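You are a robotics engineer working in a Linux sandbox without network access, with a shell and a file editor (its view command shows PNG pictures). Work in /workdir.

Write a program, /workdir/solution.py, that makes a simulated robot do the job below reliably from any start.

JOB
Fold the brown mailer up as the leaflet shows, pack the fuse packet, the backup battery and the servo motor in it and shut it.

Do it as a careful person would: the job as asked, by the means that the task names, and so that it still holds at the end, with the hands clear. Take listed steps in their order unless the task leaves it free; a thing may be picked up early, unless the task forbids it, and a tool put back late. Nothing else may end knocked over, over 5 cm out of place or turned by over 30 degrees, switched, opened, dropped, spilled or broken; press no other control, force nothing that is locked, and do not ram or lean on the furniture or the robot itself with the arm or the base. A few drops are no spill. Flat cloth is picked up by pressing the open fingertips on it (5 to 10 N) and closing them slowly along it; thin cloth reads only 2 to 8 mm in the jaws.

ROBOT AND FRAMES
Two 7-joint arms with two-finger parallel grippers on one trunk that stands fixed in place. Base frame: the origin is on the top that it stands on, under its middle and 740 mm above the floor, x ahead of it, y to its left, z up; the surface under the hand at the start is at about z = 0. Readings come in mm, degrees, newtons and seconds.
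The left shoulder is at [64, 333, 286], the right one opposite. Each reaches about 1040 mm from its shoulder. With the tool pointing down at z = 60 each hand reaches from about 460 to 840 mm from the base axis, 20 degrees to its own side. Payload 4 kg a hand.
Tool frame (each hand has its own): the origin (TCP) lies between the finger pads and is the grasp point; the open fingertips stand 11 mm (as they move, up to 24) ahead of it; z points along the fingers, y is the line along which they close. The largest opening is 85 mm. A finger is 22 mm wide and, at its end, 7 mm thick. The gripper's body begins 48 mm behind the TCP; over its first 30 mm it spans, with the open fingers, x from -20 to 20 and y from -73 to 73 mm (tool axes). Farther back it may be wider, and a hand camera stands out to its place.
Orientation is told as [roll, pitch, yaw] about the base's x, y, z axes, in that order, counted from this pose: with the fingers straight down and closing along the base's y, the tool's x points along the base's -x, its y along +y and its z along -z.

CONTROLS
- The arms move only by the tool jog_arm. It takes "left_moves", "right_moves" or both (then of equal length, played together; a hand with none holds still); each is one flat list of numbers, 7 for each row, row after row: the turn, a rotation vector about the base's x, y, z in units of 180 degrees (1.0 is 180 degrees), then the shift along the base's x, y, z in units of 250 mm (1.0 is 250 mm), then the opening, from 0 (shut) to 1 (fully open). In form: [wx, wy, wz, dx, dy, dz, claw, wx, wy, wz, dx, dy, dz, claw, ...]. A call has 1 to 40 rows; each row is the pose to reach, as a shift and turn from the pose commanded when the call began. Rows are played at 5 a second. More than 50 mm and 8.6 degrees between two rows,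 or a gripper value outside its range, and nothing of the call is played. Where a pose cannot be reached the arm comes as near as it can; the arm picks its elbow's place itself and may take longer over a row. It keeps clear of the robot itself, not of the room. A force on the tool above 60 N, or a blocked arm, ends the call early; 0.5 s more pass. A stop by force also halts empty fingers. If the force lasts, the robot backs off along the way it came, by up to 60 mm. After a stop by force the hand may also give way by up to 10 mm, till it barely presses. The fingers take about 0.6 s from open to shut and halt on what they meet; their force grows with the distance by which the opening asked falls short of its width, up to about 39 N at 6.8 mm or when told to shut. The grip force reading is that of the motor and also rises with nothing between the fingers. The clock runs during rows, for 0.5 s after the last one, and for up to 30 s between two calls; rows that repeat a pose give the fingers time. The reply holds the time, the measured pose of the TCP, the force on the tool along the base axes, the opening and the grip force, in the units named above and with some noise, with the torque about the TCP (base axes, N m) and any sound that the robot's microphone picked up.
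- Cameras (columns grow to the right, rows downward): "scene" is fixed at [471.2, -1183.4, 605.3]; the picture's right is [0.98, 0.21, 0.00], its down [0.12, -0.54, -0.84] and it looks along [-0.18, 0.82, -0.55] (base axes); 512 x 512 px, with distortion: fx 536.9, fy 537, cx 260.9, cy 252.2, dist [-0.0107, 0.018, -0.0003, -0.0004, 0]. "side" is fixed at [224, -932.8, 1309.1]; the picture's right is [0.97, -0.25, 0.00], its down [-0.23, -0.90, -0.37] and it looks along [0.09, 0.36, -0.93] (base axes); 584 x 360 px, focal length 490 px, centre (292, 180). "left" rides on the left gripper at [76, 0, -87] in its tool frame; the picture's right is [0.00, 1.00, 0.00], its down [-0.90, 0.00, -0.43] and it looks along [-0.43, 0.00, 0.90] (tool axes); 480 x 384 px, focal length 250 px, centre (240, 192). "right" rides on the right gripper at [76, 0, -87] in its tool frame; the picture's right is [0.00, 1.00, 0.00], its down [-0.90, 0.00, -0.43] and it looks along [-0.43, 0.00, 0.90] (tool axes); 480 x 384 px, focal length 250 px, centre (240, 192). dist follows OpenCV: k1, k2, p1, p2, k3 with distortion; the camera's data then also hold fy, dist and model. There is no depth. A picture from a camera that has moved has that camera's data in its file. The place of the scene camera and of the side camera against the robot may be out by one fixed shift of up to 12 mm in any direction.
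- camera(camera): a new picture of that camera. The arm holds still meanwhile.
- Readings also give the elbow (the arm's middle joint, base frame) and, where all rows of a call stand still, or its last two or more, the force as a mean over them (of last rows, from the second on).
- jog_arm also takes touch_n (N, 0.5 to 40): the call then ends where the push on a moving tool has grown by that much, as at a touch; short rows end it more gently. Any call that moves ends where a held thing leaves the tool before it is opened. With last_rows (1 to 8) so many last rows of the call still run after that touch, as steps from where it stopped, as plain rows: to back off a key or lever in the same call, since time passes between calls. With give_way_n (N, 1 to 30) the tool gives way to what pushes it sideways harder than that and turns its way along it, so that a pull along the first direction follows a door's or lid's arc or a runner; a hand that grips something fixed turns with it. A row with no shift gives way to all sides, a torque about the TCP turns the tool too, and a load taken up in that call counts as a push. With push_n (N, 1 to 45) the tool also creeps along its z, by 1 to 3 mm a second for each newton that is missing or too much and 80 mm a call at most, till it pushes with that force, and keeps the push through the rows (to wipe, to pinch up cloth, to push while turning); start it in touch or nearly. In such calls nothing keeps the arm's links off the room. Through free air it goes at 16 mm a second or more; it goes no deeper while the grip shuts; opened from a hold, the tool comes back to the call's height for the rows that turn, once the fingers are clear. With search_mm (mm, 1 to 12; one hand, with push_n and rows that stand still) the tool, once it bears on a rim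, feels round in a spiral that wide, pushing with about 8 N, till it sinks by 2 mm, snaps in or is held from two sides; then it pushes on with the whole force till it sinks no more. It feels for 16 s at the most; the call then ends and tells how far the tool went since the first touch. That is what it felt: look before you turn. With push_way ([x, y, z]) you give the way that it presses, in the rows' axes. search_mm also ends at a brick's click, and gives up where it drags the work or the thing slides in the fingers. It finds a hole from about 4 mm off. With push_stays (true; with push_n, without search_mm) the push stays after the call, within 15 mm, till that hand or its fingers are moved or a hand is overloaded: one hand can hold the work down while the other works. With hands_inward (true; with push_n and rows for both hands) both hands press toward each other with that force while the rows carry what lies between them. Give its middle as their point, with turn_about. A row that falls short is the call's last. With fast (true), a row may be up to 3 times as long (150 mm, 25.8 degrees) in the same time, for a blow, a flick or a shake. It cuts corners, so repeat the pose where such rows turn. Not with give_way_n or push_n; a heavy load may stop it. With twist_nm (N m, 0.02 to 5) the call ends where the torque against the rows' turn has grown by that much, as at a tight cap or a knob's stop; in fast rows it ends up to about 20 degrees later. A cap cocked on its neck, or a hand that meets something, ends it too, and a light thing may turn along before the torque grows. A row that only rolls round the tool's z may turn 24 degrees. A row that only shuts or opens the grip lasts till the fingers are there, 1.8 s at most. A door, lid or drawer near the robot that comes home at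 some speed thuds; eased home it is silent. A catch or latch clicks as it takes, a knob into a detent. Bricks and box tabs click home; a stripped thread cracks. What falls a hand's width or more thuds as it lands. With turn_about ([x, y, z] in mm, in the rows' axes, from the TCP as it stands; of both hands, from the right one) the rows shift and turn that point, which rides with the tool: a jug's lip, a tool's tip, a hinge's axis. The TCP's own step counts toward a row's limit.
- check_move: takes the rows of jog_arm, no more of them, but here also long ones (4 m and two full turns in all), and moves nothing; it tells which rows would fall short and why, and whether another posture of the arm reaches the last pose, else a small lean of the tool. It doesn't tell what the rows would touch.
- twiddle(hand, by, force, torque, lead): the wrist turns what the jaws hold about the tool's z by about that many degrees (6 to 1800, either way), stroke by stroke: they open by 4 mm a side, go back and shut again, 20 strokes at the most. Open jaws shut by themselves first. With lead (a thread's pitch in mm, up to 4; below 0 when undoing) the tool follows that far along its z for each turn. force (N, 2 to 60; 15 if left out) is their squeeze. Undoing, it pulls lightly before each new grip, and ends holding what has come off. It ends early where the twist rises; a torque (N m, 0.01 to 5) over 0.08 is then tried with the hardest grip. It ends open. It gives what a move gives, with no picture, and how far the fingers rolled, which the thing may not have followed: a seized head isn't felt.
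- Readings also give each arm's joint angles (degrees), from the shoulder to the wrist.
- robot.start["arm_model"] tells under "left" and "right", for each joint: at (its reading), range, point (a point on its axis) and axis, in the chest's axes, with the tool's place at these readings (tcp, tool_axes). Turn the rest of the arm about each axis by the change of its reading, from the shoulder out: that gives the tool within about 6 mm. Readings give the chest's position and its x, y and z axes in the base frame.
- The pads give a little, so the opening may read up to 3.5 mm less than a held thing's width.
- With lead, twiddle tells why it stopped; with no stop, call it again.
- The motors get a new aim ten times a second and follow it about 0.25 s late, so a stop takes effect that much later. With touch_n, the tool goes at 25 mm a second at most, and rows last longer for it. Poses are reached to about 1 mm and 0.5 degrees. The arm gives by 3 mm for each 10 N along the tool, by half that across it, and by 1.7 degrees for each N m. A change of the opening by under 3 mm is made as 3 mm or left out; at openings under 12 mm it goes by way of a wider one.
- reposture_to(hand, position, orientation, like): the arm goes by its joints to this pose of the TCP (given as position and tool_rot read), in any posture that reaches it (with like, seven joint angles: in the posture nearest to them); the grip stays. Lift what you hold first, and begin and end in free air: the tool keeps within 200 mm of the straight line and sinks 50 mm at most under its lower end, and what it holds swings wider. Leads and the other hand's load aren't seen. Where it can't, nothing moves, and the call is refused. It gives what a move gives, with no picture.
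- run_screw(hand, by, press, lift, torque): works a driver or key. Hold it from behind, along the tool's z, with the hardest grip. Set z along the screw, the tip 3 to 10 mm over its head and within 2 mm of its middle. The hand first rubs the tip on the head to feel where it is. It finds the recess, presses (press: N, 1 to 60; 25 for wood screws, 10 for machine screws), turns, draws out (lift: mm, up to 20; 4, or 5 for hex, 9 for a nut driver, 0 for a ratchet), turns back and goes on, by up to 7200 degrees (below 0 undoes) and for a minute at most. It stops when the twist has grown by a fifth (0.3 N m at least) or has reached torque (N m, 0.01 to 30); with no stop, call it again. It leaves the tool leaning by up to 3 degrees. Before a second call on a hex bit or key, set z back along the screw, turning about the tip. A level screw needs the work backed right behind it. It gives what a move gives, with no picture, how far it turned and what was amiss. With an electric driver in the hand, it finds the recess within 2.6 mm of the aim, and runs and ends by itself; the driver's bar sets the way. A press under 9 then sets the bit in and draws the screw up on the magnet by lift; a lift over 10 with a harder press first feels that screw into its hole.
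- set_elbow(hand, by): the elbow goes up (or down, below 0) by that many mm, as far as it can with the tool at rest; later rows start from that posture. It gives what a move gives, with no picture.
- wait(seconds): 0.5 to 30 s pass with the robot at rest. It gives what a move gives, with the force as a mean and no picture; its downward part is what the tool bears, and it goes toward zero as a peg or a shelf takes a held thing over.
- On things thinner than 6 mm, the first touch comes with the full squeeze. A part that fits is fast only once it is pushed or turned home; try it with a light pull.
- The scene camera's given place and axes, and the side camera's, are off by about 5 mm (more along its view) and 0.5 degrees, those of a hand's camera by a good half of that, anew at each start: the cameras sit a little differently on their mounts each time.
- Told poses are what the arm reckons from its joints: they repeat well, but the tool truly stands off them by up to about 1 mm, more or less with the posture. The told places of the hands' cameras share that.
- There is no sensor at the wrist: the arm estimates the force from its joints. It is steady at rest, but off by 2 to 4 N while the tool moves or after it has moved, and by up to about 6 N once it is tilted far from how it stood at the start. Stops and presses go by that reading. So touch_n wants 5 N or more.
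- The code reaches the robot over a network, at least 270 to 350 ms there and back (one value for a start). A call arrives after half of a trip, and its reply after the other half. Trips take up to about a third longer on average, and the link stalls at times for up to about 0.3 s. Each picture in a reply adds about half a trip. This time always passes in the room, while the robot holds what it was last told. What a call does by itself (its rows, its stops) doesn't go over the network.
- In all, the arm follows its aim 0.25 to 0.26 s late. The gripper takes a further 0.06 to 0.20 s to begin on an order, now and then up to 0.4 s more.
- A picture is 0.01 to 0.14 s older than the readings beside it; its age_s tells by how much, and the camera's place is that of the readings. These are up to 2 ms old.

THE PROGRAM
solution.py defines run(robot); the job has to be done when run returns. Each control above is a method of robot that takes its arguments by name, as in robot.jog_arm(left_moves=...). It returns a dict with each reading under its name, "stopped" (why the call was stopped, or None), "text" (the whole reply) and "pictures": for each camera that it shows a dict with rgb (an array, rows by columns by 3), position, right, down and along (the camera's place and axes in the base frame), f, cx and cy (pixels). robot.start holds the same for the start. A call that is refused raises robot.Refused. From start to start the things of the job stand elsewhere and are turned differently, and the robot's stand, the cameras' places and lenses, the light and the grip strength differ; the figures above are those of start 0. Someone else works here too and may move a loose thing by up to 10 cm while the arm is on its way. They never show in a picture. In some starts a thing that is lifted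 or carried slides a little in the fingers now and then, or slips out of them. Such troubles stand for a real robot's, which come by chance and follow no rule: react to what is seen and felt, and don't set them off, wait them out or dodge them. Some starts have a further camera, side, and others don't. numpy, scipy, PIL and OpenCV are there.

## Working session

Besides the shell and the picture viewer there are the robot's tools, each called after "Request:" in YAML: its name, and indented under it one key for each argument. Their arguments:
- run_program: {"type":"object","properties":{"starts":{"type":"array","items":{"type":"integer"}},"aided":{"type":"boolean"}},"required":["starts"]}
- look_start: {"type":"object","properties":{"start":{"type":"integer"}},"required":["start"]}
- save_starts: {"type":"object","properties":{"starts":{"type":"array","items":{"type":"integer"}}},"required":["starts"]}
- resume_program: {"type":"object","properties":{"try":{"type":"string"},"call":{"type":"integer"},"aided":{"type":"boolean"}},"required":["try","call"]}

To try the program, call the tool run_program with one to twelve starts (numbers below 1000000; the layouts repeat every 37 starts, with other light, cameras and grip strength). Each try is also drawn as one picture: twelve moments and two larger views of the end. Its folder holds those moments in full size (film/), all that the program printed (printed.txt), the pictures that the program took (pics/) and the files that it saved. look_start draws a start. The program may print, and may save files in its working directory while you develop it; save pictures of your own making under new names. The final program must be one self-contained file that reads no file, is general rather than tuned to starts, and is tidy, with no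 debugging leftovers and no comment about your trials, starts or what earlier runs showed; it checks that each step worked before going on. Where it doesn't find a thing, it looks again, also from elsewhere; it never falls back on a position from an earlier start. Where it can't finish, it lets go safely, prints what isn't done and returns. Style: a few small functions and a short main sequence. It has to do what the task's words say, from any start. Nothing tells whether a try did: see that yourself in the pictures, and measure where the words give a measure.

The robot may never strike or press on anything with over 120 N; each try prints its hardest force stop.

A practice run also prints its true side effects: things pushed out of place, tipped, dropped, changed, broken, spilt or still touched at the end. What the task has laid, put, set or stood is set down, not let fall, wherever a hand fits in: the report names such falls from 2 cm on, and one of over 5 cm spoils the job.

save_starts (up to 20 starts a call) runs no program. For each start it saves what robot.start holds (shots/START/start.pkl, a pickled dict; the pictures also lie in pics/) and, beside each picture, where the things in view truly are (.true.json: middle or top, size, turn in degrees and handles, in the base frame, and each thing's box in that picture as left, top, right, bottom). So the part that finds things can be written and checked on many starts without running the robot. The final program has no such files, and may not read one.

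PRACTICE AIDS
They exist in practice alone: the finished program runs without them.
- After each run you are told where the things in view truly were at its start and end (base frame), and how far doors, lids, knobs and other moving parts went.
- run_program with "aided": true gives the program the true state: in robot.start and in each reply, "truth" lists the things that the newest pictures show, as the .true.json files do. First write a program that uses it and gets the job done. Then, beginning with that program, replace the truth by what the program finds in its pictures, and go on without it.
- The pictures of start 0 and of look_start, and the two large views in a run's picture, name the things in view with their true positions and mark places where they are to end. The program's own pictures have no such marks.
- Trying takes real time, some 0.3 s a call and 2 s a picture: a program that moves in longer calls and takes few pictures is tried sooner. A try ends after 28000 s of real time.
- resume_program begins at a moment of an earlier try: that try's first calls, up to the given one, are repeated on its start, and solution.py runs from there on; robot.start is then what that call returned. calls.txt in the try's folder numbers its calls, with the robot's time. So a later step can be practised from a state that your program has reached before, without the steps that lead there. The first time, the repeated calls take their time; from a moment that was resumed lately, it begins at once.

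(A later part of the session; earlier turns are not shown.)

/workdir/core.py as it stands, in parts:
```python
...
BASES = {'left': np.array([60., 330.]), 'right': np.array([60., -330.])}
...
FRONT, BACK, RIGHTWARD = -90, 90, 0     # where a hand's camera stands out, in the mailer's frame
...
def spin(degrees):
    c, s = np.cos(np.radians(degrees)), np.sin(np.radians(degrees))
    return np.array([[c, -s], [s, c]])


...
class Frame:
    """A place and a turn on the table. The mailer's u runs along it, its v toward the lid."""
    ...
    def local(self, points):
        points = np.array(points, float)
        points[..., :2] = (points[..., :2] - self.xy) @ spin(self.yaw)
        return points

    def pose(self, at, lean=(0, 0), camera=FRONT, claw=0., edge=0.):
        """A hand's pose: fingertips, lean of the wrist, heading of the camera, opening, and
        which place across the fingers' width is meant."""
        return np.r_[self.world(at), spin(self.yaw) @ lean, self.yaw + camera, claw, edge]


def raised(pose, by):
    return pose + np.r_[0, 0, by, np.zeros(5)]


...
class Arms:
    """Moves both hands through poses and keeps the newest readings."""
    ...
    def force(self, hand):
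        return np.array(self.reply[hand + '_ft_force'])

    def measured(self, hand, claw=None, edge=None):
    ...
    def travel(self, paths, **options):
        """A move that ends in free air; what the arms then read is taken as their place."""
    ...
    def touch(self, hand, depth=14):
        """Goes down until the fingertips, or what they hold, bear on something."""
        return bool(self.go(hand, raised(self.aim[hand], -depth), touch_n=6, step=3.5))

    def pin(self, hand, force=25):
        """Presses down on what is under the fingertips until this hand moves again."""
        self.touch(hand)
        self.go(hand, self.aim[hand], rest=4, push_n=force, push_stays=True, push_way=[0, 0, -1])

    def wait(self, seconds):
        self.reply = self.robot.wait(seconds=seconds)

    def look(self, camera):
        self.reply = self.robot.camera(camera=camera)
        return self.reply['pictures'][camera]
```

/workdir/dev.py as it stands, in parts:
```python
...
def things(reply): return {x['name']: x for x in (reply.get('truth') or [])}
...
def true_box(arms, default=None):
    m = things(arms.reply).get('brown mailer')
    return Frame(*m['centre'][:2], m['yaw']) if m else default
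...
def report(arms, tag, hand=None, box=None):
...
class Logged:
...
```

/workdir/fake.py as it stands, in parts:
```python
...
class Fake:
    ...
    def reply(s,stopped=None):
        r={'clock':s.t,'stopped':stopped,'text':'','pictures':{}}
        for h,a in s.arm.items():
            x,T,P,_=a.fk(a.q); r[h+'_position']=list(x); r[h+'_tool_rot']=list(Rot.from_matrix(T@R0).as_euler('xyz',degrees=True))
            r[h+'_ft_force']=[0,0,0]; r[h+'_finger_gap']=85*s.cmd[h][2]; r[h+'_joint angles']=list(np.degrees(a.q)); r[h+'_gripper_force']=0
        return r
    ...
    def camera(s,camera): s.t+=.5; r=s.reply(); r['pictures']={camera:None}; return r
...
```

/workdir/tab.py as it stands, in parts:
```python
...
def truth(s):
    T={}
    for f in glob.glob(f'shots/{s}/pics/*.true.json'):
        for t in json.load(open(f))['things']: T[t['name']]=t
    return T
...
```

Request:
run_program:
  starts: [33]
  aided: true

```text
start 33: the program ran to its end; ended at 69 s after 44 calls; force stops 0; side effects: none; picture: runs/013_start33/film.png
truly, at the start (base frame, mm): brown mailer middle [318.0, -444.0, 2.0], turned -69.0 degrees; fuse packet middle [503.0, -657.0, 9.0], turned -113.0 degrees; brown mailer inside top [322.0, -442.0, 3.0], turned -69.0 degrees; backup battery middle [641.0, -555.0, 9.0], turned -105.0 degrees; servo motor middle [449.0, -722.0, 9.0], turned 118.0 degrees; leaflet middle [607.0, -165.0, 133.0], turned -42.0 degrees; brown mailer right back ear middle [443.0, -526.0, 2.0], turned to 0.0 degrees (shut 90.0, open 0.0); brown mailer right lid wing middle [523.0, -485.0, 2.0], turned to 0.0 degrees (shut 90.0, open 0.0); brown mailer right outer wall middle [364.0, -565.0, 2.0], turned to -0.0 degrees (shut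 90.0, open 0.0); brown mailer back wall middle [402.0, -412.0, 2.0], turned to -0.0 degrees (shut 90.0, open 0.0); brown mailer right wall top middle [376.0, -598.0, 2.0], turned to 0.0 degrees (shut 90.0, open 0.0); brown mailer lid middle [484.0, -382.0, 2.0], turned to -0.0 degrees (shut 90.0, open 0.0); brown mailer right inner wall middle [388.0, -630.0, 2.0], turned to 0.0 degrees (shut 90.0, open 0.0); brown mailer right front ear middle [278.0, -587.0, 2.0], turned to -0.0 degrees (shut 90.0, open 0.0); brown mailer tuck flap middle [562.0, -352.0, 2.0], turned to -0.0 degrees (shut 90.0, open 0.0); brown mailer front wall middle [235.0, -475.0, 2.0], turned to 0.0 degrees (shut 90.0, open 0.0)
truly, at the end (base frame, mm): brown mailer middle [318.0, -464.0, 2.0], turned -68.0 degrees; fuse packet middle [503.0, -657.0, 9.0], turned -113.0 degrees; brown mailer inside top [322.0, -463.0, 3.0], turned -68.0 degrees; backup battery middle [641.0, -555.0, 9.0], turned -105.0 degrees; servo motor middle [449.0, -722.0, 9.0], turned 118.0 degrees; brown mailer right outer wall middle [366.0, -585.0, 2.0], turned to 0.0 degrees (shut 90.0, open 0.0); brown mailer right wall top middle [379.0, -617.0, 2.0], turned to 0.0 degrees (shut 90.0, open 0.0); brown mailer right front ear middle [281.0, -609.0, 2.0], turned to 0.2 degrees (shut 90.0, open 0.0); brown mailer right back ear middle [444.0, -544.0, 2.0], turned to 0.2 degrees (shut 90.0, open 0.0); brown mailer right inner wall middle [392.0, -649.0, 2.0], turned to 0.0 degrees (shut 90.0, open 0.0); brown mailer front wall middle [236.0, -497.0, 2.0], turned to 0.2 degrees (shut 90.0, open 0.0); brown mailer back wall middle [401.0, -431.0, 2.0], turned to 0.0 degrees (shut 90.0, open 0.0); brown mailer right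 lid wing middle [523.0, -501.0, 2.0], turned to 0.1 degrees (shut 90.0, open 0.0); brown mailer lid middle [482.0, -399.0, 2.0], turned to 0.0 degrees (shut 90.0, open 0.0); brown mailer left outer wall middle [270.0, -344.0, 2.0], turned to 0.0 degrees (shut 90.0, open 0.0); brown mailer left front ear middle [192.0, -385.0, 2.0], turned to -0.0 degrees (shut 90.0, open 0.0)
truly, parts that move: brown mailer right back ear turns from 90 (shut) to 0 (open) degrees: 0 at the start, 0 to 0.2 on the way, 0.2 at the end; brown mailer right lid wing turns from 90 (shut) to 0 (open) degrees: 0 at the start, 0 to 0.1 on the way, 0.1 at the end; brown mailer right outer wall turns from 90 (shut) to 0 (open) degrees: -0 at the start, -0 to 0.1 on the way, 0 at the end; brown mailer back wall turns from 90 (shut) to 0 (open) degrees: -0 at the start, -0 to -0 on the way, 0 at the end; brown mailer right wall top turns from 90 (shut) to 0 (open) degrees: 0 at the start, 0 to 0 on the way, 0 at the end; brown mailer lid turns from 90 (shut) to 0 (open) degrees: -0 at the start, -0 to 0.1 on the way, 0 at the end; brown mailer right inner wall turns from 90 (shut) to 0 (open) degrees: 0 at the start, 0 to 0 on the way, 0 at the end; brown mailer right front ear turns from 90 (shut) to 0 (open) degrees: -0 at the start, -0 to 0.2 on the way, 0.2 at the end
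(80, 0) [-0.4  0.9] F 15 step 12 claw 1.0 lean (0, 0) push True
   hand [-4.6 15. ] box [-2. 10.] -70.0 [ 2.7 -4.9 12.2] 86.4
   hand [-11.9  33.7] box [-6. 22.] -70.0 [ 2.6 -5.4 11.7] 87.9
   hand [-18.6  52. ] box [-9. 33.] -70.0 [ 2.3 -6.4 13. ] 87.9
   after [-10.  35.]
(80, 0) [0.9 0.4] F 15 step 12 claw 1.0 lean (0, 0) push True
   hand [15.1  5.9] box [6. 2.] -70.0 [-6.2 -3.4 14.8] 86.4
   hand [33.2 13. ] box [13.  5.] -69.0 [-6.7 -3.3 12.8] 86.4
   after [14.  5.]
(80, 0) [-0.9 -0.4] F 15 step 12 claw 0.0 lean (0, 0) push True
   hand [-13.5  -7.6] box [-10.  -5.] -70.0 [ 5.4  3.6 12.4] 0.0
   hand [-31.3 -14.9] box [-21. -10.] -71.0 [ 6.5  2.8 13.6] 0.0
     resync right [ 0.4 -0.  -7.  -0.2 -0.2 -0.1  0.   0. ]
   after [-22. -11.]
(80, 0) [ 0.4 -0.9] F 15 step 12 claw 0.0 lean (0, 0) push False
   hand [  7.4 -16.3] box [ 3. -9.] -70.0 [-1.8  5.8 13.3] 0.0
   hand [ 15.  -35.4] box [  7. -26.] -69.0 [ 0.2  5.  13.7] 0.0
     resync right [-0.6  0.1 -5.2  0.   0.2 -0.   0.   0. ]
   after [  7. -26.]
(80, 0) [-0.4  0.9] F 15 step 12 claw 0.0 lean (-25, 0) push False
   hand [-0.2  4.8] box [1. 3.] -69.0 [ 0.9 -1.9 11.8] 0.0
   hand [-0.2  8.2] box [1. 4.] -69.0 [ 2.7 -4.1  9.9] 0.0
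     resync right [ 13.7 -26.5  -5.2   0.9  -0.1  -0.1   0.    0. ]
   after [0. 5.]
(80, 0) [ 0.4 -0.9] F 15 step 12 claw 0.5 lean (-25, 0) push False
   hand [  7.7 -17.2] box [  5. -13.] -69.0 [-0.9  8.2 13.7] 44.1
   hand [ 14.5 -36.5] box [ 10. -26.] -68.0 [-0.5  6.8 11.7] 44.4
   after [ 10. -26.]
```

```bash
cd /workdir; cat fake.py tryfake.py tab.py; cat vis.py | head -70
```

```text
"""kinematic stand-in for the robot: reach, joint limits, clearances"""
import pickle, numpy as np
from scipy.spatial.transform import Rotation as Rot
R0=np.diag([-1.,1,-1])
def rv(w): 
    t=np.linalg.norm(w)
    if t<1e-12: return np.eye(3)
    k=w/t; K=np.array([[0,-k[2],k[1]],[k[2],0,-k[0]],[-k[1],k[0],0]]); return np.eye(3)+np.sin(t)*K+(1-np.cos(t))*K@K
class Arm:
    def __init__(s,m):
        s.at=np.radians(m['at']); s.q=s.at.copy(); s.lim=np.radians(m['range']); s.P=np.array(m['point'])+[0,0,285.6]; s.A=np.array(m['axis'])
        s.tcp=np.array(m['tcp'])+[0,0,285.6]; s.T=Rot.from_matrix(np.array(m['tool_axes']).T).as_matrix()
    def fk(s,q):
        R=np.eye(3); t=np.zeros(3); P=[];A=[]
        for i in range(7):
            P.append(R@s.P[i]+t); A.append(R@s.A[i]); Ri=rv(s.A[i]*(q[i]-s.at[i])); t=R@(s.P[i]-Ri@s.P[i])+t; R=R@Ri
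        return R@s.tcp+t,R@s.T,np.array(P),np.array(A)
    def ik(s,p,R,n=12):
        q=s.q.copy()
        for it in range(n):
            x,T,P,A=s.fk(q); e=np.r_[p-x,200*Rot.from_matrix(R@T.T).as_rotvec()]
            J=np.vstack([np.cross(A,x-P).T,200*A.T]); Ji=J.T@np.linalg.inv(J@J.T+25*np.eye(6))
            z=np.zeros(7); z[2]=-.1*q[2] if it<3 else 0
            q=np.clip(q+np.clip(Ji@e+z-Ji@(J@z),-.3,.3),s.lim[:,0],s.lim[:,1])
            if it>3 and np.abs(e).max()<.05: break
        s.q=q; x,T,P,A=s.fk(q); return np.linalg.norm(p-x),np.degrees(Rot.from_matrix(R@T.T).magnitude())
    def balls(s,claw):
        x,T,P,A=s.fk(s.q); g=claw*42.5; B=[]
        for sg in(1,-1): B+=[(0,sg*(g+3),12,11),(0,sg*(g+5),-8,12),(0,sg*(g*.75+14),-32,20),(0,sg*(g*.55+30),-65,22)]
        B+=[(0,0,-70,25),(0,0,-110,40),(-42,0,-95,16),(-42,0,-118,16),(78,0,-100,20),(55,0,-120,12),(58,0,-152,25),(58,30,-152,22),(58,-30,-152,22),(0,0,-160,40),(0,0,-210,42),(0,0,-260,45)]
        B=np.array(B,float); out=[np.c_[x+B[:,:3]@T.T,B[:,3]]]
        for a,b,r in((P[5],P[3],48),(P[3],P[1],52),(P[1],P[1]*[1,1,0],50)):
            out.append(np.c_[np.linspace(a,b,8),np.full(8,r)])
        return np.vstack(out)
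class Fake:
    class Refused(Exception): pass
    def __init__(s,start,verbose=True):
        s.start=pickle.load(open(f'shots/{start}/start.pkl','rb')); s.arm={h:Arm(s.start['arm_model'][h]) for h in('left','right')}
        s.cmd={h:s.arm[h].fk(s.arm[h].q)[:2]+(1.,) for h in s.arm}; s.t=0; s.verbose=verbose; s.log=[]; s.n=0
    def reply(s,stopped=None):
        r={'clock':s.t,'stopped':stopped,'text':'','pictures':{}}
        for h,a in s.arm.items():
            x,T,P,_=a.fk(a.q); r[h+'_position']=list(x); r[h+'_tool_rot']=list(Rot.from_matrix(T@R0).as_euler('xyz',degrees=True))
            r[h+'_ft_force']=[0,0,0]; r[h+'_finger_gap']=85*s.cmd[h][2]; r[h+'_joint angles']=list(np.degrees(a.q)); r[h+'_gripper_force']=0
        return r
    def wait(s,seconds): s.t+=seconds+.4; return s.reply()
    def camera(s,camera): s.t+=.5; r=s.reply(); r['pictures']={camera:None}; return r
    def jog_arm(s,left_moves=None,right_moves=None,touch_n=None,**k):
        mv={h:np.reshape(m,(-1,7)) for h,m in(('left',left_moves),('right',right_moves)) if m is not None}; c0=dict(s.cmd); s.n+=1
        N=len(next(iter(mv.values()))); assert N<=40; worst={h:(0,0) for h in mv}; gap=(1e9,); stopped=None; Q={h:[] for h in mv}; low=1e9; base=1e9
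        for i in range(N):
            for h,m in mv.items():
                p=c0[h][0]+m[i,3:6]*250; R=rv(m[i,:3]*np.pi)@c0[h][1]; d=np.linalg.norm(p-s.cmd[h][0])
                assert d<=50.01 and np.degrees(Rot.from_matrix(R@s.cmd[h][1].T).magnitude())<=8.61
                if touch_n:
                    s.t+=max(0,d/25-.2)
                    if (p+R[:,2]*(24-13*m[i,6]**2))[2]<1: stopped='touch'
                s.cmd[h]=(p,R,m[i,6]); worst[h]=np.maximum(worst[h],s.arm[h].ik(p,R)); Q[h].append(np.degrees(s.arm[h].q))
            L,Rr=(s.arm[h].balls(s.cmd[h][2]) for h in('left','right'))
            D=np.linalg.norm(L[:,None,:3]-Rr[None,:,:3],axis=2)-L[:,None,3]-Rr[None,:,3]
            if D.min()<gap[0]: gap=(round(D.min()),)+tuple(int(v) for v in np.unravel_index(D.argmin(),D.shape))
            for X in(L,Rr): low=min(low,(X[:20,2]-X[:20,3])[[2,3,6,7,10,11,12,13,14,15,16]].min())
            base=min(base,(np.linalg.norm(Rr[:20,None,:3]-Rr[None,-12:,:3],axis=2)-Rr[:20,None,3]-Rr[None,-12:,3]).min())
            s.t+=.2
            if stopped: break
        s.t+=.9
        msg=''
        for h in mv:
            q=np.array(Q[h]); bad='  <<<<< SHORT %s'%np.round(worst[h]) if max(worst[h])>1 else ''
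            msg+=f' {h[0]}: J4 {q[:,3].min():.0f}..{q[:,3].max():.0f} J5 {q[:,4].min():.0f}..{q[:,4].max():.0f} J6 {q[:,5].min():.0f}..{q[:,5].max():.0f} J7 {q[:,6].min():.0f}..{q[:,6].max():.0f}{bad}'
        warn='SHORT' in msg or gap[0]<25 or low<8 or base<25
        s.log.append(warn)
        if s.verbose or warn: print(f'[{s.n} t={s.t:.0f}]{msg} gap {gap} low {low:.0f} self {base:.0f}')
        return s.reply(stopped)
import sys, fake, tab, importlib, io, contextlib
import solution
s=int(sys.argv[1]); f=fake.Fake(s, len(sys.argv)>2); f.start['truth']=list(tab.truth(s).values())
solution.report=lambda *a,**k: print('--',a[1]) if len(sys.argv)>2 else None
solution.run(f); print('t',f.t)
import json,glob,pickle,numpy as np
def truth(s):
    T={}
    for f in glob.glob(f'shots/{s}/pics/*.true.json'):
        for t in json.load(open(f))['things']: T[t['name']]=t
    return T
if __name__=='__main__':
  names=set()
  for s in range(37):
    T=truth(s); names|=set(T)
    d=pickle.load(open(f'shots/{s}/start.pkl','rb'))
    m=T['brown mailer']; i=T.get('brown mailer inside',{})
    l=T.get('leaflet',{})
    print(s,m['centre'][:2],m['size'],m['yaw'],i.get('size'),'| leaf',l.get('centre'),l.get('yaw'),'|',*[ (T[n]['centre'][:2],T[n]['yaw']) if n in T else None for n in('fuse packet','backup battery','servo motor')], list(d['pictures'])[3:])
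  print(names)
import numpy as np, cv2, pickle, json
def project(pic,P):
    d=np.asarray(P,float)-np.asarray(pic['position'])
    z=d@np.asarray(pic['along']); x=d@np.asarray(pic['right'])/z; y=d@np.asarray(pic['down'])/z
    if 'dist' in pic:
        k1,k2,p1,p2,k3=pic['dist']; r2=x*x+y*y; s=1+k1*r2+k2*r2**2+k3*r2**3
        x,y=x*s+2*p1*x*y+p2*(r2+2*x*x), y*s+p1*(r2+2*y*y)+2*p2*x*y
    u=pic['cx']+pic['f']*x; v=pic['cy']+pic.get('fy',pic['f'])*y
    return np.where(z>1,u,-1e4),np.where(z>1,v,-1e4)
def ortho(pic,c,yaw,ur,vr,res,z=0,off=-0.5):
    us=np.arange(ur[0],ur[1],res); vs=np.arange(vr[1],vr[0],-res)
    U,V=np.meshgrid(us,vs); a=np.radians(yaw)
    P=np.stack([c[0]+U*np.cos(a)-V*np.sin(a),c[1]+U*np.sin(a)+V*np.cos(a),np.full_like(U,z,dtype=float)],-1)
    u,v=project(pic,P)
    return cv2.remap(pic['rgb'],(u+off).astype('f4'),(v+off).astype('f4'),cv2.INTER_CUBIC)
def grid(im,ur,vr,res,step):
    im=im.copy(); o=im.copy()
    for u in range(int(np.ceil(ur[0]/step))*step,ur[1],step):
        x=int(round((u-ur[0])/res)); cv2.line(o,(x,0),(x,im.shape[0]),(0,255,255),1); cv2.putText(im,str(u),(x+2,12),0,.4,(255,255,0))
    for v in range(int(np.ceil(vr[0]/step))*step,vr[1],step):
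        y=int(round((vr[1]-v)/res)); cv2.line(o,(0,y),(im.shape[1],y),(0,255,255),1); cv2.putText(im,str(v),(2,y-2),0,.4,(255,255,0))
    return cv2.addWeighted(im,.75,o,.25,0)
def save(f,im): cv2.imwrite(f,im[...,::-1])
def loadpic(base):
    p=json.load(open(base+'.json')); p['rgb']=cv2.imread(base+'.png')[...,::-1].copy(); return p
```

```bash
cd /workdir; cat > seq.py <<'EOF'
P1 = Frame(280, -435, -62)
P2 = Frame(345, -385, -55)
def chain(lengths, angles):
    a = np.radians(np.cumsum(angles)); return np.dot(lengths, np.cos(a)), np.dot(lengths, np.sin(a))
def unit(v): return np.asarray(v, float) / np.linalg.norm(v)
def raise_front(arms, box):
    w = unit(box.local(BASES['left'])); base = box.local(BASES['right'])
    u = max((-70, -35, 35, 70), key=lambda u: 3 * min(np.hypot(u - base[0], 126 + base[1]), 290) - u * w[0])
    room = np.hypot(u - base[0], 126 + base[1])
    side = np.interp(room, [200, 290], [20, 0]) * np.sign(u - base[0])
    L = box.pose((u + 45 * w[0], 35, 16), 35 * w, np.degrees(np.arctan2(w[1], w[0])) - 90)
    def at(s, z, lean=0): return box.pose((u, -57.5 - s, z), (side, -lean), FRONT, edge=-11)
    def go(tag, *path, **k): arms.go('right', *path, **k); report(arms, tag, 'right', box)
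    print('front', u, room, side)
    arms.travel({'right': [raised(at(68, 7), 200), at(68, 7)], 'left': [raised(L, 200) + np.r_[60 * unit(L[3:5]), np.zeros(6)], L]})
    arms.pin('left'); arms.touch('right'); z0 = arms.aim['right'][2]; report(arms, 'touch', 'right', box)
    go('edge', at(58, z0), step=3, rest=1)
    def arc(d):
        a = np.radians(d); r = np.interp(d, [0, 25, 45, 70, 90], [58, 58, 60, 56, 48])
        return at(r * np.cos(a) + 1.5 * np.sin(a), z0 + r * np.sin(a) - np.interp(d, [0, 25, 45, 90], [0, 1, 5, 0]), np.interp(d, [45, 90], [0, 15]))
    go('f30', *[arc(d) for d in np.arange(3, 31, 3)])
    go('f60', *[arc(d) for d in np.arange(35, 61, 5)])
    go('f140', *[arc(d) for d in np.arange(70, 141, 10)]); arms.look('scene')
    arms.wait(8); report(arms, 'dwell')
    go('free', arc(115), arc(90), at(25, 55, 15), at(25, 95, 5), step=15)
    arms.travel({'left': [raised(L, 40), P1.pose((-330, 30, 300), (-20, 0), RIGHTWARD, 1.)]}); report(arms, 'left away')
def slide(arms, box, goal, at=(70, -57.5)):
    def grip(frame, z, claw): return frame.pose((*at, z), camera=RIGHTWARD, claw=claw)
    arms.travel({'right': [grip(box, 95, .6), grip(box, 38, .6)]})
    arms.go('right', grip(box, 38, 0.)); report(arms, 'pinched', 'right', box)
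    n = int(abs(goal.yaw - box.yaw) // 6) + 1
    arms.go('right', *[grip(Frame(*(box.xy + (goal.xy - box.xy) * t), box.yaw + (goal.yaw - box.yaw) * t), 38, 0.) for t in np.linspace(0, 1, n + 1)[1:]], step=25)
    report(arms, 'slid', 'right', goal)
    arms.go('right', grip(goal, 38, .5)); arms.travel({'right': [grip(goal, 100, .5)]})
def raise_back(arms, box):
    L = box.pose((-180, 5, 18), (-33, 0), RIGHTWARD, .8)
    def at(s, z, lean=0): return box.pose((25, 57.5 + s, z), (0, lean), BACK, edge=-11)
    def go(tag, *path, **k): arms.go('right', *path, **k); report(arms, tag, 'right', box)
    arms.travel({'left': [raised(L, 150), L], 'right': [raised(at(235, 7), 120), at(235, 7)]})
    arms.pin('left'); arms.touch('right'); z0 = arms.aim['right'][2]; report(arms, 'touch', 'right', box)
    go('edge', at(225.5, z0), step=3, rest=1)
    go('tuck', *[at(174.6 + 51 * np.cos(a), z0 + 51 * np.sin(a)) for a in np.radians(np.arange(3, 25, 3))])
    def natural(b):
        s, z = chain([63, 111.6, 52], [b, .8 * b, 24 + .1 * b]); return at(s, z - 2 - b * .15)
    go('b20', *[natural(b) for b in np.arange(1.5, 20, 2)])
    go('b40', *[natural(b) for b in np.arange(22, 41, 3)]); arms.look('scene')
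    go('b90', at(58, 150, 12), at(50, 100, 22), at(36, 60, 28), at(22, 44, 28), at(1.5, 44, 20), step=15, turn=4)
    go('over', *[at(44 * np.cos(a) + 1.5 * np.sin(a), 1.5 + 44 * np.sin(a) - 1.5 * np.cos(a), 20) for a in np.radians(np.arange(100, 141, 10))]); arms.look('scene')
    arms.wait(8); report(arms, 'dwell')
    go('free', at(-5, 46, 25), at(30, 50, 25), at(90, 90, 20), step=15)
    arms.travel({'left': [raised(arms.aim['left'], 40), raised(arms.aim['left'], 200)], 'right': [at(100, 180, 10), at(100, 280, 0)]}); arms.look('scene'); report(arms, 'back done')
def run(robot):
    robot = Logged(robot); arms = Arms(robot); box = true_box(arms)
    raise_front(arms, box)
    slide(arms, true_box(arms, box), P1); arms.look('scene'); report(arms, 'at P1')
    raise_back(arms, true_box(arms, P1))
EOF
cat core.py dev.py seq.py > solution.py
cat > allfake.py <<'EOF'
import sys, fake, tab, solution
solution.report=lambda *a,**k: None
for s in (map(int,sys.argv[1:]) if sys.argv[1:] else range(37)):
    f=fake.Fake(s, False); T=tab.truth(s); f.start['truth']=list(T.values()); print('==',s,T['brown mailer']['centre'][:2],T['brown mailer']['yaw'],end=' ')
    solution.run(f)
EOF
sed 's/^    raise_back(arms, true_box(arms, P1))//' solution.py > /tmp/s.py; cp solution.py /tmp/keep.py; cp /tmp/s.py solution.py; time python3 allfake.py 2>&1 | cut -c1-190; cp /tmp/keep.py solution.py
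```

```text
== 0 [321.0, -348.0] 25.0 front -70 298.4576551447037 0.0
== 1 [245.0, -408.0] -59.0 front 70 232.26536957871488 12.829917871396693
== 2 [230.0, -425.0] -40.0 front 70 276.19561134159903 3.0676419240891057
== 3 [330.0, -442.0] -62.0 front 70 301.6376211603623 0.0
== 4 [225.0, -430.0] -64.0 front 70 233.2071752604997 12.620627719888958
== 5 [290.0, -469.0] -39.0 front 70 347.8708577064346 0.0
== 6 [333.0, -456.0] -7.0 front 70 417.60877767524573 0.0
== 7 [287.0, -407.0] -14.0 front 70 341.5649782580053 0.0
== 8 [239.0, -465.0] -50.0 front 70 298.2304464923368 0.0
== 9 [307.0, -325.0] 74.0 front -70 362.0649761884552 0.0
== 10 [251.0, -466.0] -28.0 front 70 340.5371225445792 0.0
== 11 [296.0, -397.0] -71.0 front 70 223.2750502277362 14.827766616058625
== 12 [271.0, -450.0] -71.0 front 70 254.49766726190336 7.889407275132587
== 13 [239.0, -376.0] -50.0 front 70 221.06796453513206 15.318230103303986
[11 t=41] r: J4 129..145 J5 -6..7 J6 12..46 J7 -76..-16  <<<<< SHORT [4. 0.] gap (128, 0, 35) low 70 self 102
     resync right [ 3.2 -2.5  0.4 -0.2  0.2  0.   0.   0. ]
[12 t=42] r: J4 145..145 J5 7..7 J6 13..13 J7 -19..-19  <<<<< SHORT [5. 0.] gap (128, 0, 35) low 74 self 101
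     resync right [-3.1  2.4 -0.4  0.2 -0.3  0.   0.   0. ]
== 14 [242.0, -384.0] -37.0 front 70 254.91398974931232 7.796891166819485
== 15 [276.0, -401.0] -35.0 front 70 293.9062152959461 0.0
== 16 [234.0, -447.0] -56.0 front 70 268.47379509281166 4.7836010904863
== 17 [399.0, -441.0] 44.0 front -70 451.81608240467096 0.0
== 18 [350.0, -473.0] -28.0 front 70 409.97610979777517 0.0
== 19 [269.0, -439.0] -44.0 front 70 301.92536804892836 0.0
== 20 [237.0, -415.0] -39.0 front 70 273.22673615592265 3.727391965350524
== 21 [245.0, -422.0] -63.0 front 70 235.9790447541908 12.004656721290935
== 22 [256.0, -378.0] -34.0 front 70 265.3506169045635 5.477640687874782
== 23 [223.0, -398.0] -44.0 front 70 242.4671143147603 10.562863485608824
== 24 [335.0, -355.0] 25.0 front -70 314.0214940289005 0.0
== 25 [328.0, -403.0] 15.0 front 70 408.37994673083006 0.0
== 26 [321.0, -451.0] -46.0 front 70 339.0804311051737 0.0
== 27 [250.0, -416.0] -73.0 front 70 210.02715176057777 17.77174405320494
== 28 [250.0, -396.0] -22.0 front 70 294.6883330419454 0.0
== 29 [288.0, -367.0] -17.0 front 70 313.5072728324714 0.0
== 30 [275.0, -420.0] -44.0 front 70 290.14454952348996 0.0
== 31 [228.0, -396.0] -50.0 front 70 231.97457018964005 12.894539957857766
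== 32 [275.0, -456.0] -42.0 front 70 323.0974487504893 0.0
== 33 [318.0, -444.0] -69.0 front 70 278.88657800236086 2.4696493328086966
== 34 [260.0, -393.0] -45.0 front 70 257.6208787532647 7.195360277052286
== 35 [311.0, -368.0] 79.0 front -70 384.259415064312 -0.0
== 36 [311.0, -337.0] 26.0 front -35 306.4103701620178 0.0
real	0m20.789s
user	0m20.272s
sys	0m0.241s
```

Request:
run_program:
  starts: [33]
  aided: true

```text
start 33: the program crashed; ended at 49 s after 18 calls; force stops 0; side effects: none; picture: runs/014_start33/film.png
truly, at the start (base frame, mm): brown mailer middle [318.0, -444.0, 2.0], turned -69.0 degrees; fuse packet middle [503.0, -657.0, 9.0], turned -113.0 degrees; brown mailer inside top [322.0, -442.0, 3.0], turned -69.0 degrees; backup battery middle [641.0, -555.0, 9.0], turned -105.0 degrees; servo motor middle [449.0, -722.0, 9.0], turned 118.0 degrees; leaflet middle [607.0, -165.0, 133.0], turned -42.0 degrees; brown mailer right back ear middle [443.0, -526.0, 2.0], turned to 0.0 degrees (shut 90.0, open 0.0); brown mailer right lid wing middle [523.0, -485.0, 2.0], turned to 0.0 degrees (shut 90.0, open 0.0); brown mailer right outer wall middle [364.0, -565.0, 2.0], turned to -0.0 degrees (shut 90.0, open 0.0); brown mailer back wall middle [402.0, -412.0, 2.0], turned to -0.0 degrees (shut 90.0, open 0.0); brown mailer right wall top middle [376.0, -598.0, 2.0], turned to 0.0 degrees (shut 90.0, open 0.0); brown mailer lid middle [484.0, -382.0, 2.0], turned to -0.0 degrees (shut 90.0, open 0.0); brown mailer right inner wall middle [388.0, -630.0, 2.0], turned to 0.0 degrees (shut 90.0, open 0.0); brown mailer right front ear middle [278.0, -587.0, 2.0], turned to -0.0 degrees (shut 90.0, open 0.0); brown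 mailer tuck flap middle [562.0, -352.0, 2.0], turned to -0.0 degrees (shut 90.0, open 0.0); brown mailer front wall middle [235.0, -475.0, 2.0], turned to 0.0 degrees (shut 90.0, open 0.0)
truly, at the end (base frame, mm): brown mailer middle [321.0, -446.0, 2.0], turned -69.0 degrees; fuse packet middle [503.0, -657.0, 9.0], turned -113.0 degrees; brown mailer inside top [324.0, -445.0, 3.0], turned -69.0 degrees; backup battery middle [641.0, -555.0, 9.0], turned -105.0 degrees; servo motor middle [449.0, -722.0, 9.0], turned 118.0 degrees; brown mailer front wall middle [238.0, -478.0, 2.0], turned to 0.0 degrees (shut 90.0, open 0.0); brown mailer right front ear middle [282.0, -590.0, 2.0], turned to 0.0 degrees (shut 90.0, open 0.0); brown mailer right outer wall middle [367.0, -568.0, 2.0], turned to 0.1 degrees (shut 90.0, open 0.0); brown mailer right wall top middle [380.0, -600.0, 2.0], turned to -0.0 degrees (shut 90.0, open 0.0); brown mailer right inner wall middle [392.0, -632.0, 2.0], turned to -0.0 degrees (shut 90.0, open 0.0); brown mailer left front ear middle [196.0, -365.0, 2.0], turned to 0.0 degrees (shut 90.0, open 0.0); brown mailer back wall middle [404.0, -415.0, 2.0], turned to 0.0 degrees (shut 90.0, open 0.0); brown mailer right back ear middle [446.0, -528.0, 2.0], turned to 0.1 degrees (shut 90.0, open 0.0); brown mailer left outer wall middle [274.0, -325.0, 2.0], turned to 0.1 degrees (shut 90.0, open 0.0); brown mailer left wall top middle [262.0, -292.0, 2.0], turned to -0.0 degrees (shut 90.0, open 0.0); brown mailer left back ear middle [360.0, -303.0, 2.0], turned to 0.0 degrees (shut 90.0, open 0.0)
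truly, parts that move: brown mailer right back ear turns from 90 (shut) to 0 (open) degrees: 0 at the start, 0 to 0.1 on the way, 0.1 at the end; brown mailer right lid wing turns from 90 (shut) to 0 (open) degrees: 0 at the start, 0 to 0 on the way, -0 at the end; brown mailer right outer wall turns from 90 (shut) to 0 (open) degrees: -0 at the start, -0 to 0.1 on the way, 0.1 at the end; brown mailer back wall turns from 90 (shut) to 0 (open) degrees: -0 at the start, -0 to 0.1 on the way, 0 at the end; brown mailer right wall top turns from 90 (shut) to 0 (open) degrees: 0 at the start, 0 to 0 on the way, -0 at the end; brown mailer lid turns from 90 (shut) to 0 (open) degrees: -0 at the start, -0.1 to -0 on the way, -0.1 at the end; brown mailer right inner wall turns from 90 (shut) to 0 (open) degrees: 0 at the start, 0 to 0 on the way, -0 at the end; brown mailer right front ear turns from 90 (shut) to 0 (open) degrees: -0 at the start, -0 to -0 on the way, 0 at the end
front 70 278.88657800236086 2.4696493328086966
touch t13 [320, -448, 2] -69.0  | r [  70 -125    0] F[1 1 0]
edge t15 [321, -448, 2] -69.0  | r [  71 -120    0] F[ 2 -9  2]
f30 t18 [322, -448, 2] -69.0  | r [  70 -109   27] F[ 1  0 -1]
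f60 t20 [322, -449, 2] -69.0  | r [ 69 -88  47] F[ 0  0 -2]
f140 t22 [322, -449, 2] -69.0  | r [ 70 -22  30] F[0 0 0]
dwell t32 [322, -449, 2] -69.0 
free t35 [322, -449, 2] -69.0  | r [ 70 -82  95] F[ 1  0 -1]
     resync left [  0.9   0.5 -26.2  -0.2   0.1   0.3   0.    0. ]
left away t39 [321, -446, 2] -69.0 
pinched t44 [321, -446, 2] -69.0  | r [ 70 -57  38] F[ 1  0 -1]
slid t46 [321, -446, 2] -69.0  | r [ 70 -57  37] F[ 1  1 -1]
Traceback (most recent call last):
  File "solution.py", line 258, in run
    slide(arms, true_box(arms, box), P1); arms.look('scene'); report(arms, 'at P1')
                                                              ~~~~~~^^^^^^^^^^^^^^^
  File "solution.py", line 184, in report
    s = '%s t%.0f %s %s' % (tag, arms.reply['clock'], [int(v) for v in m.get('centre', [])], m.get('yaw'))
                                 ~~~~~~~~~~^^^^^^^^^
KeyError: 'clock'
```

```bash
cd /workdir; ls runs; for r in 007 008 009; do echo "=== $r"; sed -n '/^def run/,$p' runs/${r}_start0/solution.py | head -40; cat runs/${r}_start0/printed.txt | cut -c1-200 | head -14; done
```

```text
003_start0
004_start0
005_start0
006_start0
007_start0
008_start0
009_start0
010_start33
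011_start33
012_start33
013_start33
014_start33
=== 007
def run(robot):
    g = Rig(robot); B = Box((321, -350), 25); Z = np.array([0, 0, 1.])
    g.cmd['right'] = g.cmd['right'][:2] + (0,)
    U, V = B.d(1, 0, 0), B.d(0, 1, 0)
    def trial(name, R, claw, off, u=35):
        print('==', name)
        off = np.array(off, float)
        def tcp(v, z): return B.p(u, v, z) - R @ off
        def loc(): return B.R.T @ (g.pos('right') + g.R('right') @ off - B.c), B.R.T @ g.F('right')
        g.move(right=[(g.cmd['right'][0] + Z * 50,), (tcp(-126, 40), R, claw), (tcp(-126, 8),)], quiet=True)
        g.move(right=[(tcp(-126, -6),)], quiet=True, touch_n=6, step=3); z0 = loc()[0][2]; print('touch', loc())
        for v in (-121, -119.5, -118.5, -117.5, -116.5):
            g.move(right=[(tcp(v, z0),)], quiet=True, hold=2); print(v, *loc())
        for z in (3, 8, 15):
            v = -116.5 + 62 - np.sqrt(62**2 - z*z)
            g.move(right=[(tcp(v, z0 + z),)], quiet=True, step=1, hold=1); print(round(v, 1), z, *loc(), hinges(g.last).get('front wall'))
        g.move(right=[(tcp(-130, z0 + 15),)], quiet=True); state(g)
        return hinges(g.last).get('front wall') > 2
    if trial('narrow', axes(-Z, x=-V), 0, [-11, 0, 24]): return
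    if trial('pad', axes(-Z, x=-U), .5, [0, -21.2, 21.5]): return
== narrow
touch (array([  35. , -125.8,   -0. ]), array([ 0.4,  0.7, -1.1]))
-121 [  35.  -120.5    0.1] [-0.2 -0.5 -2.2]
-119.5 [  35.  -120.1    0.1] [ 0.4 -0.8 -1.6]
-118.5 [  35.1 -120.     0.1] [ 0.1 -2.1 -1.5]
-117.5 [  35.  -120.    -0.1] [ 1.2 -3.4 -1.5]
-116.5 [  35.1 -120.     0.5] [ 0.3 -4.4 -1.6]
-116.4 3 [  35.  -119.8    2.5] [ 0.2 -5.3 -2.6] 2.4
-116.0 8 [  35.  -119.5    7.3] [-0.9 -8.5 -1.9] 6.9
-114.7 15 [  35.2 -118.7   14.5] [ 0.2 -7.4 -3.2] 10.2
##  [321.0, -350.0, 2.0] 25.0 0 {}
== pad
touch (array([  35.2, -126.8,    3.7]), array([ 1.1, -0.7,  0.2]))
-121 [  35.3 -120.3    4.4] [ 0.5 -0.  -0.8]
=== 008
def run(robot):
    g = Rig(robot); B = Box((321, -350), 25); Z = np.array([0, 0, 1.])
    g.cmd['right'] = g.cmd['right'][:2] + (0,)
    U, V = B.d(1, 0, 0), B.d(0, 1, 0)
    R = axes(-Z, x=-V); off = np.array([-11, 0, 24.]); u = 35
    def tcp(v, z): return B.p(u, v, z) - R @ off
    def loc(): return B.R.T @ (g.pos('right') + g.R('right') @ off - B.c), B.R.T @ g.F('right'), hinges(g.last).get('front wall')
    def arc(a, r=58., lap=0, out=1.5):
        a = np.radians(a)
        return tcp(-57.5 - r * np.cos(a) - out * np.sin(a), max(0, r * np.sin(a) - lap))
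    g.move(right=[(g.cmd['right'][0] + Z * 50,), (tcp(-126, 40), R, 0), (tcp(-126, 8),), (tcp(-126, 0),)], quiet=True)
    g.move(right=[(tcp(-115.5, 0),)], quiet=True, step=3, hold=2); print(*loc())
    for a0 in range(0, 90, 10):
        g.move(right=[(arc(a, lap=a * .1),) for a in np.arange(a0 + 2.5, a0 + 11, 2.5)], quiet=True); print(a0 + 10, *loc())
    g.look('scene')
    def release():
        p = g.cmd['right'][0]
        g.move(right=[(tcp(-80, 50),), (tcp(-125, 35),)], quiet=True, step=8); print('released', *loc())
        g.last = robot.wait(seconds=5); print(' 5s', *loc())
    release()
    for top in (105, 120):
        g.move(right=[(tcp(-110, 25),), (tcp(-80, 40),), (tcp(-59, 48),)], quiet=True, step=10); print(*loc())
        g.move(right=[(arc(a, r=48),) for a in range(95, top + 1, 5)], quiet=True, hold=2); print(top, *loc())
        release()
    g.look('scene'); state(g)
[  34.9 -120.1   -0. ] [-1.3 -5.9 -2.4] -0.0
10 [  35.4 -119.4    8.3] [-0.5 -8.2 -3.7] 7.5
20 [  35.  -117.9   17.4] [ 0.8 -9.  -2.7] 13.0
30 [  35.3 -114.    26.9] [  0.6 -11.4  -3.6] 25.0
40 [  35.2 -109.8   34.3] [ -0.8 -10.5   0.6] 33.2
50 [  35.2 -103.4   42.7] [ -1.7 -11.9   4.6] 42.5
60 [ 35.3 -96.5  49.5] [ -4.2 -12.5   7.4] 51.5
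70 [ 35.3 -87.6  55.1] [ -5.4 -15.   15.7] 61.2
80 [ 35.3 -77.2  60.1] [ -4.5 -13.2  22.4] 71.5
90 [ 35.3 -64.4  62.7] [-6.8 -7.2 31.7] 83.8
released [  34.3 -124.8   34.1] [-1.  -0.4 -1.3] 40.0
 5s [  34.4 -124.6   34.3] [-0.9 -0.5 -1.2] 40.0
[ 34.8 -58.7  47. ] [ 0.7 -3.7 -4.3] 89.6
105 [ 34.7 -47.6  46.3] [-0.4 -3.4 -2.3] 103.4
=== 009
def run(robot):
    g = Rig(robot); B = Box((322, -350), 25); Z = np.array([0, 0, 1.])
    g.cmd['right'] = g.cmd['right'][:2] + (0,)
    U, V = B.d(1, 0, 0), B.d(0, 1, 0)
    R = axes(-Z, x=-V); off = np.array([-11, 0, 24.]); u = -35
    def tcp(v, z): return B.p(u, v, z) - R @ off
    def loc(): return B.R.T @ (g.pos('right') + g.R('right') @ off - B.c), B.R.T @ g.F('right'), hinges(g.last).get('front wall')
    def arc(a, r=48., out=1.5):
        a = np.radians(a)
        return tcp(-57.5 - r * np.cos(a) - out * np.sin(a), 1.5 + r * np.sin(a) - out * np.cos(a))
    def release(top):
        g.move(right=[(arc(a),) for a in range(top, 89, -10)] + [(tcp(-80, 45),), (tcp(-105, 35),)], quiet=True, step=8); print('released', *loc())
    g.move(right=[(tcp(-125, 35),)], quiet=True)
    for top, dwell in ((120, 15), (140, 0), (155, 0), (168, 0), (174, 0), (174, 10)):
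        g.move(right=[(tcp(-105, 35),), (tcp(-80, 45),)] + [(arc(a),) for a in list(range(90, top, 10)) + [top]], quiet=True, hold=1, step=10); print(top, *loc())
        if dwell: g.last = robot.wait(seconds=dwell); print(' dwell', *loc())
        release(top)
    g.look('scene'); state(g)
120 [-34.7 -36.2  44.9] [-0.9 -3.9 -1.7] 117.9
 dwell [-34.8 -35.9  45. ] [-0.8 -3.7 -1.6] 118.2
released [ -35.1 -105.3   34.8] [-0.2  0.7 -2.1] 69.2
140 [-34.6 -23.8  35.1] [-0.1 -5.4  2.5] 136.6
released [ -34.4 -105.3   35. ] [ 0.4  1.3 -0.8] 75.0
155 [-34.4 -18.4  28.7] [ -1.8 -10.1  12.6] 146.4
released [ -35.2 -105.9   34.4] [ 1.2 -0.2 -2.2] 81.5
168 [-35.  -13.3  19.1] [-2.4 -5.3 15.8] 159.5
released [ -35.3 -105.7   35.2] [ 2.   0.2 -1.1] 88.1
174 [-34.7 -12.5  17.1] [-2.4 -5.8 26.1] 161.7
released [ -34.9 -105.1   34.4] [ 0.1  0.9 -1.8] 92.4
174 [-34.8 -12.8  17.1] [-2.5 -6.8 27.3] 161.8
 dwell [-34.8 -12.7  17.1] [-2.5 -6.1 27.9] 161.8
released [ -35.2 -105.2   34.6] [ 0.6  0.6 -1.6] 96.9
```

```bash
cd /workdir; cat runs/014_start33/calls.txt | head -8 | tr '\n' ';'
python3 - <<'EOF'
s=open('core.py').read()
s=s.replace("""        self.reply = self.robot.camera(camera=camera)
        return self.reply['pictures'][camera]""","""        reply = self.robot.camera(camera=camera)
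        self.reply = {**self.reply, **reply}
        return reply['pictures'][camera]""")
open('core.py','w').write(s)
EOF
cat > seq1.py <<'EOF'
def run(robot):
    robot = Logged(robot); arms = Arms(robot); box = true_box(arms); arms.aim['right'] = arms.measured('right', 0., -11.)
    def trial(name, u=70, side=0, lean=0, depth=0., push=57, zs=(1, 2, 3.5, 6, 10, 15)):
        print('==', name)
        def at(s, z): return box.pose((u, -57.5 - s, z), (side, -lean), FRONT, edge=-11)
        def go(tag, *path, **k): arms.go('right', *path, **k); print(tag, box.local(arms.measured('right')[:3]), np.r_[arms.force('right')[:2] @ spin(box.yaw), arms.force('right')[2]], things(arms.reply).get('brown mailer front wall', {}).get('now'), things(arms.reply)['brown mailer']['centre'])
        arms.travel({'right': [raised(arms.aim['right'], 4), at(68, 7)]}); arms.touch('right'); z0 = arms.aim['right'][2] - depth
        go('touch', at(68, z0))
        go('edge', at(push, z0), step=3, rest=1)
        for z in zs: go(z, at(np.sqrt(push**2 - z * z), z0 + z), step=1)
        go('back', at(70, z0 + z))
    trial('same', side=2.5)
    trial('upright')
    trial('deeper', depth=1.5)
    trial('lean out', lean=10)
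EOF
cat core.py dev.py seq1.py > solution.py
```

```text
1 7.8 s jog_arm;2 9.5 s jog_arm;3 11.4 s jog_arm;4 13.1 s jog_arm;5 14.9 s jog_arm;6 17.9 s jog_arm;7 19.9 s jog_arm;8 22.5 s jog_arm;
```

Request:
resume_program:
  try: "runs/014_start33"
  call: 4
  aided: true

```text
start 33: the program ran to its end; ended at 79 s after 44 calls; force stops 0; side effects: spares mailer is still touched; picture: runs/015_start33/film.png
truly, at the start (base frame, mm): brown mailer middle [318.0, -444.0, 2.0], turned -69.0 degrees; fuse packet middle [503.0, -657.0, 9.0], turned -113.0 degrees; brown mailer inside top [322.0, -442.0, 3.0], turned -69.0 degrees; backup battery middle [641.0, -555.0, 9.0], turned -105.0 degrees; servo motor middle [449.0, -722.0, 9.0], turned 118.0 degrees; leaflet middle [607.0, -165.0, 133.0], turned -42.0 degrees; brown mailer right back ear middle [443.0, -526.0, 2.0], turned to 0.0 degrees (shut 90.0, open 0.0); brown mailer right lid wing middle [523.0, -485.0, 2.0], turned to 0.0 degrees (shut 90.0, open 0.0); brown mailer right outer wall middle [364.0, -565.0, 2.0], turned to -0.0 degrees (shut 90.0, open 0.0); brown mailer back wall middle [402.0, -412.0, 2.0], turned to -0.0 degrees (shut 90.0, open 0.0); brown mailer right wall top middle [376.0, -598.0, 2.0], turned to 0.0 degrees (shut 90.0, open 0.0); brown mailer lid middle [484.0, -382.0, 2.0], turned to -0.0 degrees (shut 90.0, open 0.0); brown mailer right inner wall middle [388.0, -630.0, 2.0], turned to 0.0 degrees (shut 90.0, open 0.0); brown mailer right front ear middle [278.0, -587.0, 2.0], turned to -0.0 degrees (shut 90.0, open 0.0); brown mailer tuck flap middle [562.0, -352.0, 2.0], turned to -0.0 degrees (shut 90.0, open 0.0); brown mailer front wall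 middle [235.0, -475.0, 2.0], turned to 0.0 degrees (shut 90.0, open 0.0)
truly, at the end (base frame, mm): brown mailer middle [323.0, -450.0, 2.0], turned -69.0 degrees; fuse packet middle [503.0, -657.0, 9.0], turned -113.0 degrees; brown mailer inside top [327.0, -448.0, 3.0], turned -69.0 degrees; backup battery middle [641.0, -555.0, 9.0], turned -105.0 degrees; servo motor middle [449.0, -722.0, 9.0], turned 118.0 degrees; brown mailer back wall middle [406.0, -417.0, 2.0], turned to 0.0 degrees (shut 90.0, open 0.0); brown mailer right front ear middle [285.0, -594.0, 2.0], turned to 0.0 degrees (shut 90.0, open 0.0); brown mailer front wall middle [241.0, -482.0, 2.0], turned to -0.0 degrees (shut 90.0, open 0.0); brown mailer right back ear middle [449.0, -530.0, 2.0], turned to 0.0 degrees (shut 90.0, open 0.0); brown mailer right outer wall middle [371.0, -571.0, 2.0], turned to 0.0 degrees (shut 90.0, open 0.0); brown mailer lid middle [488.0, -386.0, 2.0], turned to -0.0 degrees (shut 90.0, open 0.0); brown mailer left back ear middle [361.0, -306.0, 2.0], turned to 0.0 degrees (shut 90.0, open 0.0); brown mailer left outer wall middle [276.0, -329.0, 2.0], turned to 0.2 degrees (shut 90.0, open 0.0); brown mailer right wall top middle [383.0, -603.0, 2.0], turned to -0.0 degrees (shut 90.0, open 0.0); brown mailer right lid wing middle [528.0, -488.0, 2.0], turned to -0.0 degrees (shut 90.0, open 0.0); brown mailer left wall top middle [263.0, -296.0, 2.0], turned to -0.0 degrees (shut 90.0, open 0.0)
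truly, parts that move: brown mailer right back ear turns from 90 (shut) to 0 (open) degrees: 0 at the start, 0 to 0 on the way, 0 at the end; brown mailer right lid wing turns from 90 (shut) to 0 (open) degrees: 0 at the start, 0 to 0 on the way, -0 at the end; brown mailer right outer wall turns from 90 (shut) to 0 (open) degrees: -0 at the start, -0 to 0.1 on the way, 0 at the end; brown mailer back wall turns from 90 (shut) to 0 (open) degrees: -0 at the start, -0 to 0.1 on the way, 0 at the end; brown mailer right wall top turns from 90 (shut) to 0 (open) degrees: 0 at the start, 0 to 0 on the way, -0 at the end; brown mailer lid turns from 90 (shut) to 0 (open) degrees: -0 at the start, -0.1 to -0 on the way, -0 at the end; brown mailer right inner wall turns from 90 (shut) to 0 (open) degrees: 0 at the start, 0 to 0 on the way, 0 at the end; brown mailer right front ear turns from 90 (shut) to 0 (open) degrees: -0 at the start, -0 to -0 on the way, 0 at the end
.5    0.3] [ 2.8  0.  -0.7] 0.0 [320.0, -448.0, 2.0]
edge [  70.7 -119.6    0.1] [  2.8 -10.6   2.3] -0.0 [321.0, -449.0, 2.0]
1 [  70.8 -119.5    0.1] [ 2.8 -9.2 -0.4] -0.0 [321.0, -449.0, 2.0]
2 [  71.  -119.5    1.1] [ 2.3 -9.4 -1.4] 0.6 [322.0, -449.0, 2.0]
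3.5 [  71.3 -119.3    2.1] [ 4.  -9.  -1.5] 2.1 [322.0, -449.0, 2.0]
6 [  71.3 -119.     4.9] [ 2.6 -8.3 -3. ] 4.4 [322.0, -449.0, 2.0]
10 [  71.2 -118.1    9.3] [ 3.3 -7.8 -2.7] 8.3 [322.0, -449.0, 2.0]
15 [  71.1 -117.4   13.3] [ 2.3 -6.6 -2.1] 11.6 [322.0, -449.0, 2.0]
back [  69.5 -127.3   15.3] [ 2.1  1.6 -0.8] -0.0 [322.0, -449.0, 2.0]
== upright
touch [  70.4 -125.6    0.3] [1.  1.  0.6] -0.0 [322.0, -449.0, 2.0]
edge [  70.  -118.5    0.1] [ 0.5 -8.1  0.5] -0.0 [322.0, -449.0, 2.0]
1 [  70.2 -118.4    0.1] [ 0.5 -7.8  0.3] -0.0 [322.0, -449.0, 2.0]
2 [  70.1 -118.3    0.7] [-0.  -6.2 -0.6] 0.5 [323.0, -449.0, 2.0]
3.5 [  70.1 -118.2    2.5] [ 1.  -7.  -2.2] 2.2 [323.0, -449.0, 2.0]
6 [  70.3 -118.     4.3] [ 1.8 -6.4 -3.5] 3.9 [323.0, -449.0, 2.0]
10 [  70.4 -117.3    8.7] [ 1.7 -5.9 -3.4] 8.0 [323.0, -449.0, 2.0]
15 [  70.6 -116.6   13.4] [ 1.1 -8.9 -3.5] 12.4 [323.0, -449.0, 2.0]
back [  69.4 -128.1   14.9] [ 1.   1.9 -0.3] 0.0 [323.0, -449.0, 2.0]
== deeper
touch [  70.1 -125.1   -0.1] [0.9 0.7 4.9] 0.0 [323.0, -449.0, 2.0]
edge [  70.4 -118.1   -0.1] [-0.2 -6.1  6.3] -0.0 [323.0, -449.0, 2.0]
1 [  70.4 -118.1   -0.2] [ 1.6 -5.6  3. ] 0.0 [323.0, -449.0, 2.0]
2 [  70.5 -118.1   -0.1] [ 0.6 -5.6  0.4] 0.0 [323.0, -449.0, 2.0]
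3.5 [  70.3 -117.8    0.8] [ 2.5 -6.2 -1.3] 0.9 [323.0, -450.0, 2.0]
6 [  70.4 -117.5    3.2] [ 2.8 -6.6 -0.3] 3.0 [323.0, -450.0, 2.0]
10 [  70.4 -117.3    7.2] [ 2.  -6.  -2.9] 6.7 [323.0, -450.0, 2.0]
15 [  70.4 -116.7   11.4] [ 2.5 -8.6 -3.1] 10.6 [323.0, -450.0, 2.0]
back [  70.  -127.7   12.9] [ 1.2  0.8 -0.4] -0.0 [323.0, -450.0, 2.0]
== lean out
touch [  70.2 -126.2    3.8] [ 1.6  0.5 -0.8] -0.0 [323.0, -450.0, 2.0]
edge [  70.  -115.     3.6] [-0.4 -0.5 -1.3] -0.0 [323.0, -450.0, 2.0]
1 [  70.  -115.1    3.9] [-0.4 -0.5 -1.2] -0.0 [323.0, -450.0, 2.0]
2 [  70.2 -114.8    6.1] [ 1.2  0.3 -0.3] -0.0 [323.0, -450.0, 2.0]
3.5 [  70.3 -114.9    7.1] [ 0.9  0.1 -0.8] -0.0 [323.0, -450.0, 2.0]
6 [  69.7 -114.6   10. ] [ 1.   1.2 -1. ] -0.0 [323.0, -450.0, 2.0]
10 [  69.8 -114.5   13.9] [ 1.1  1.6 -1.6] -0.0 [323.0, -450.0, 2.0]
15 [  70.1 -112.8   18.8] [-0.1 -0.6 -2. ] -0.0 [323.0, -450.0, 2.0]
back [  70.4 -127.4   18.9] [ 0.8  1.  -1.1] -0.0 [323.0, -450.0, 2.0]
```

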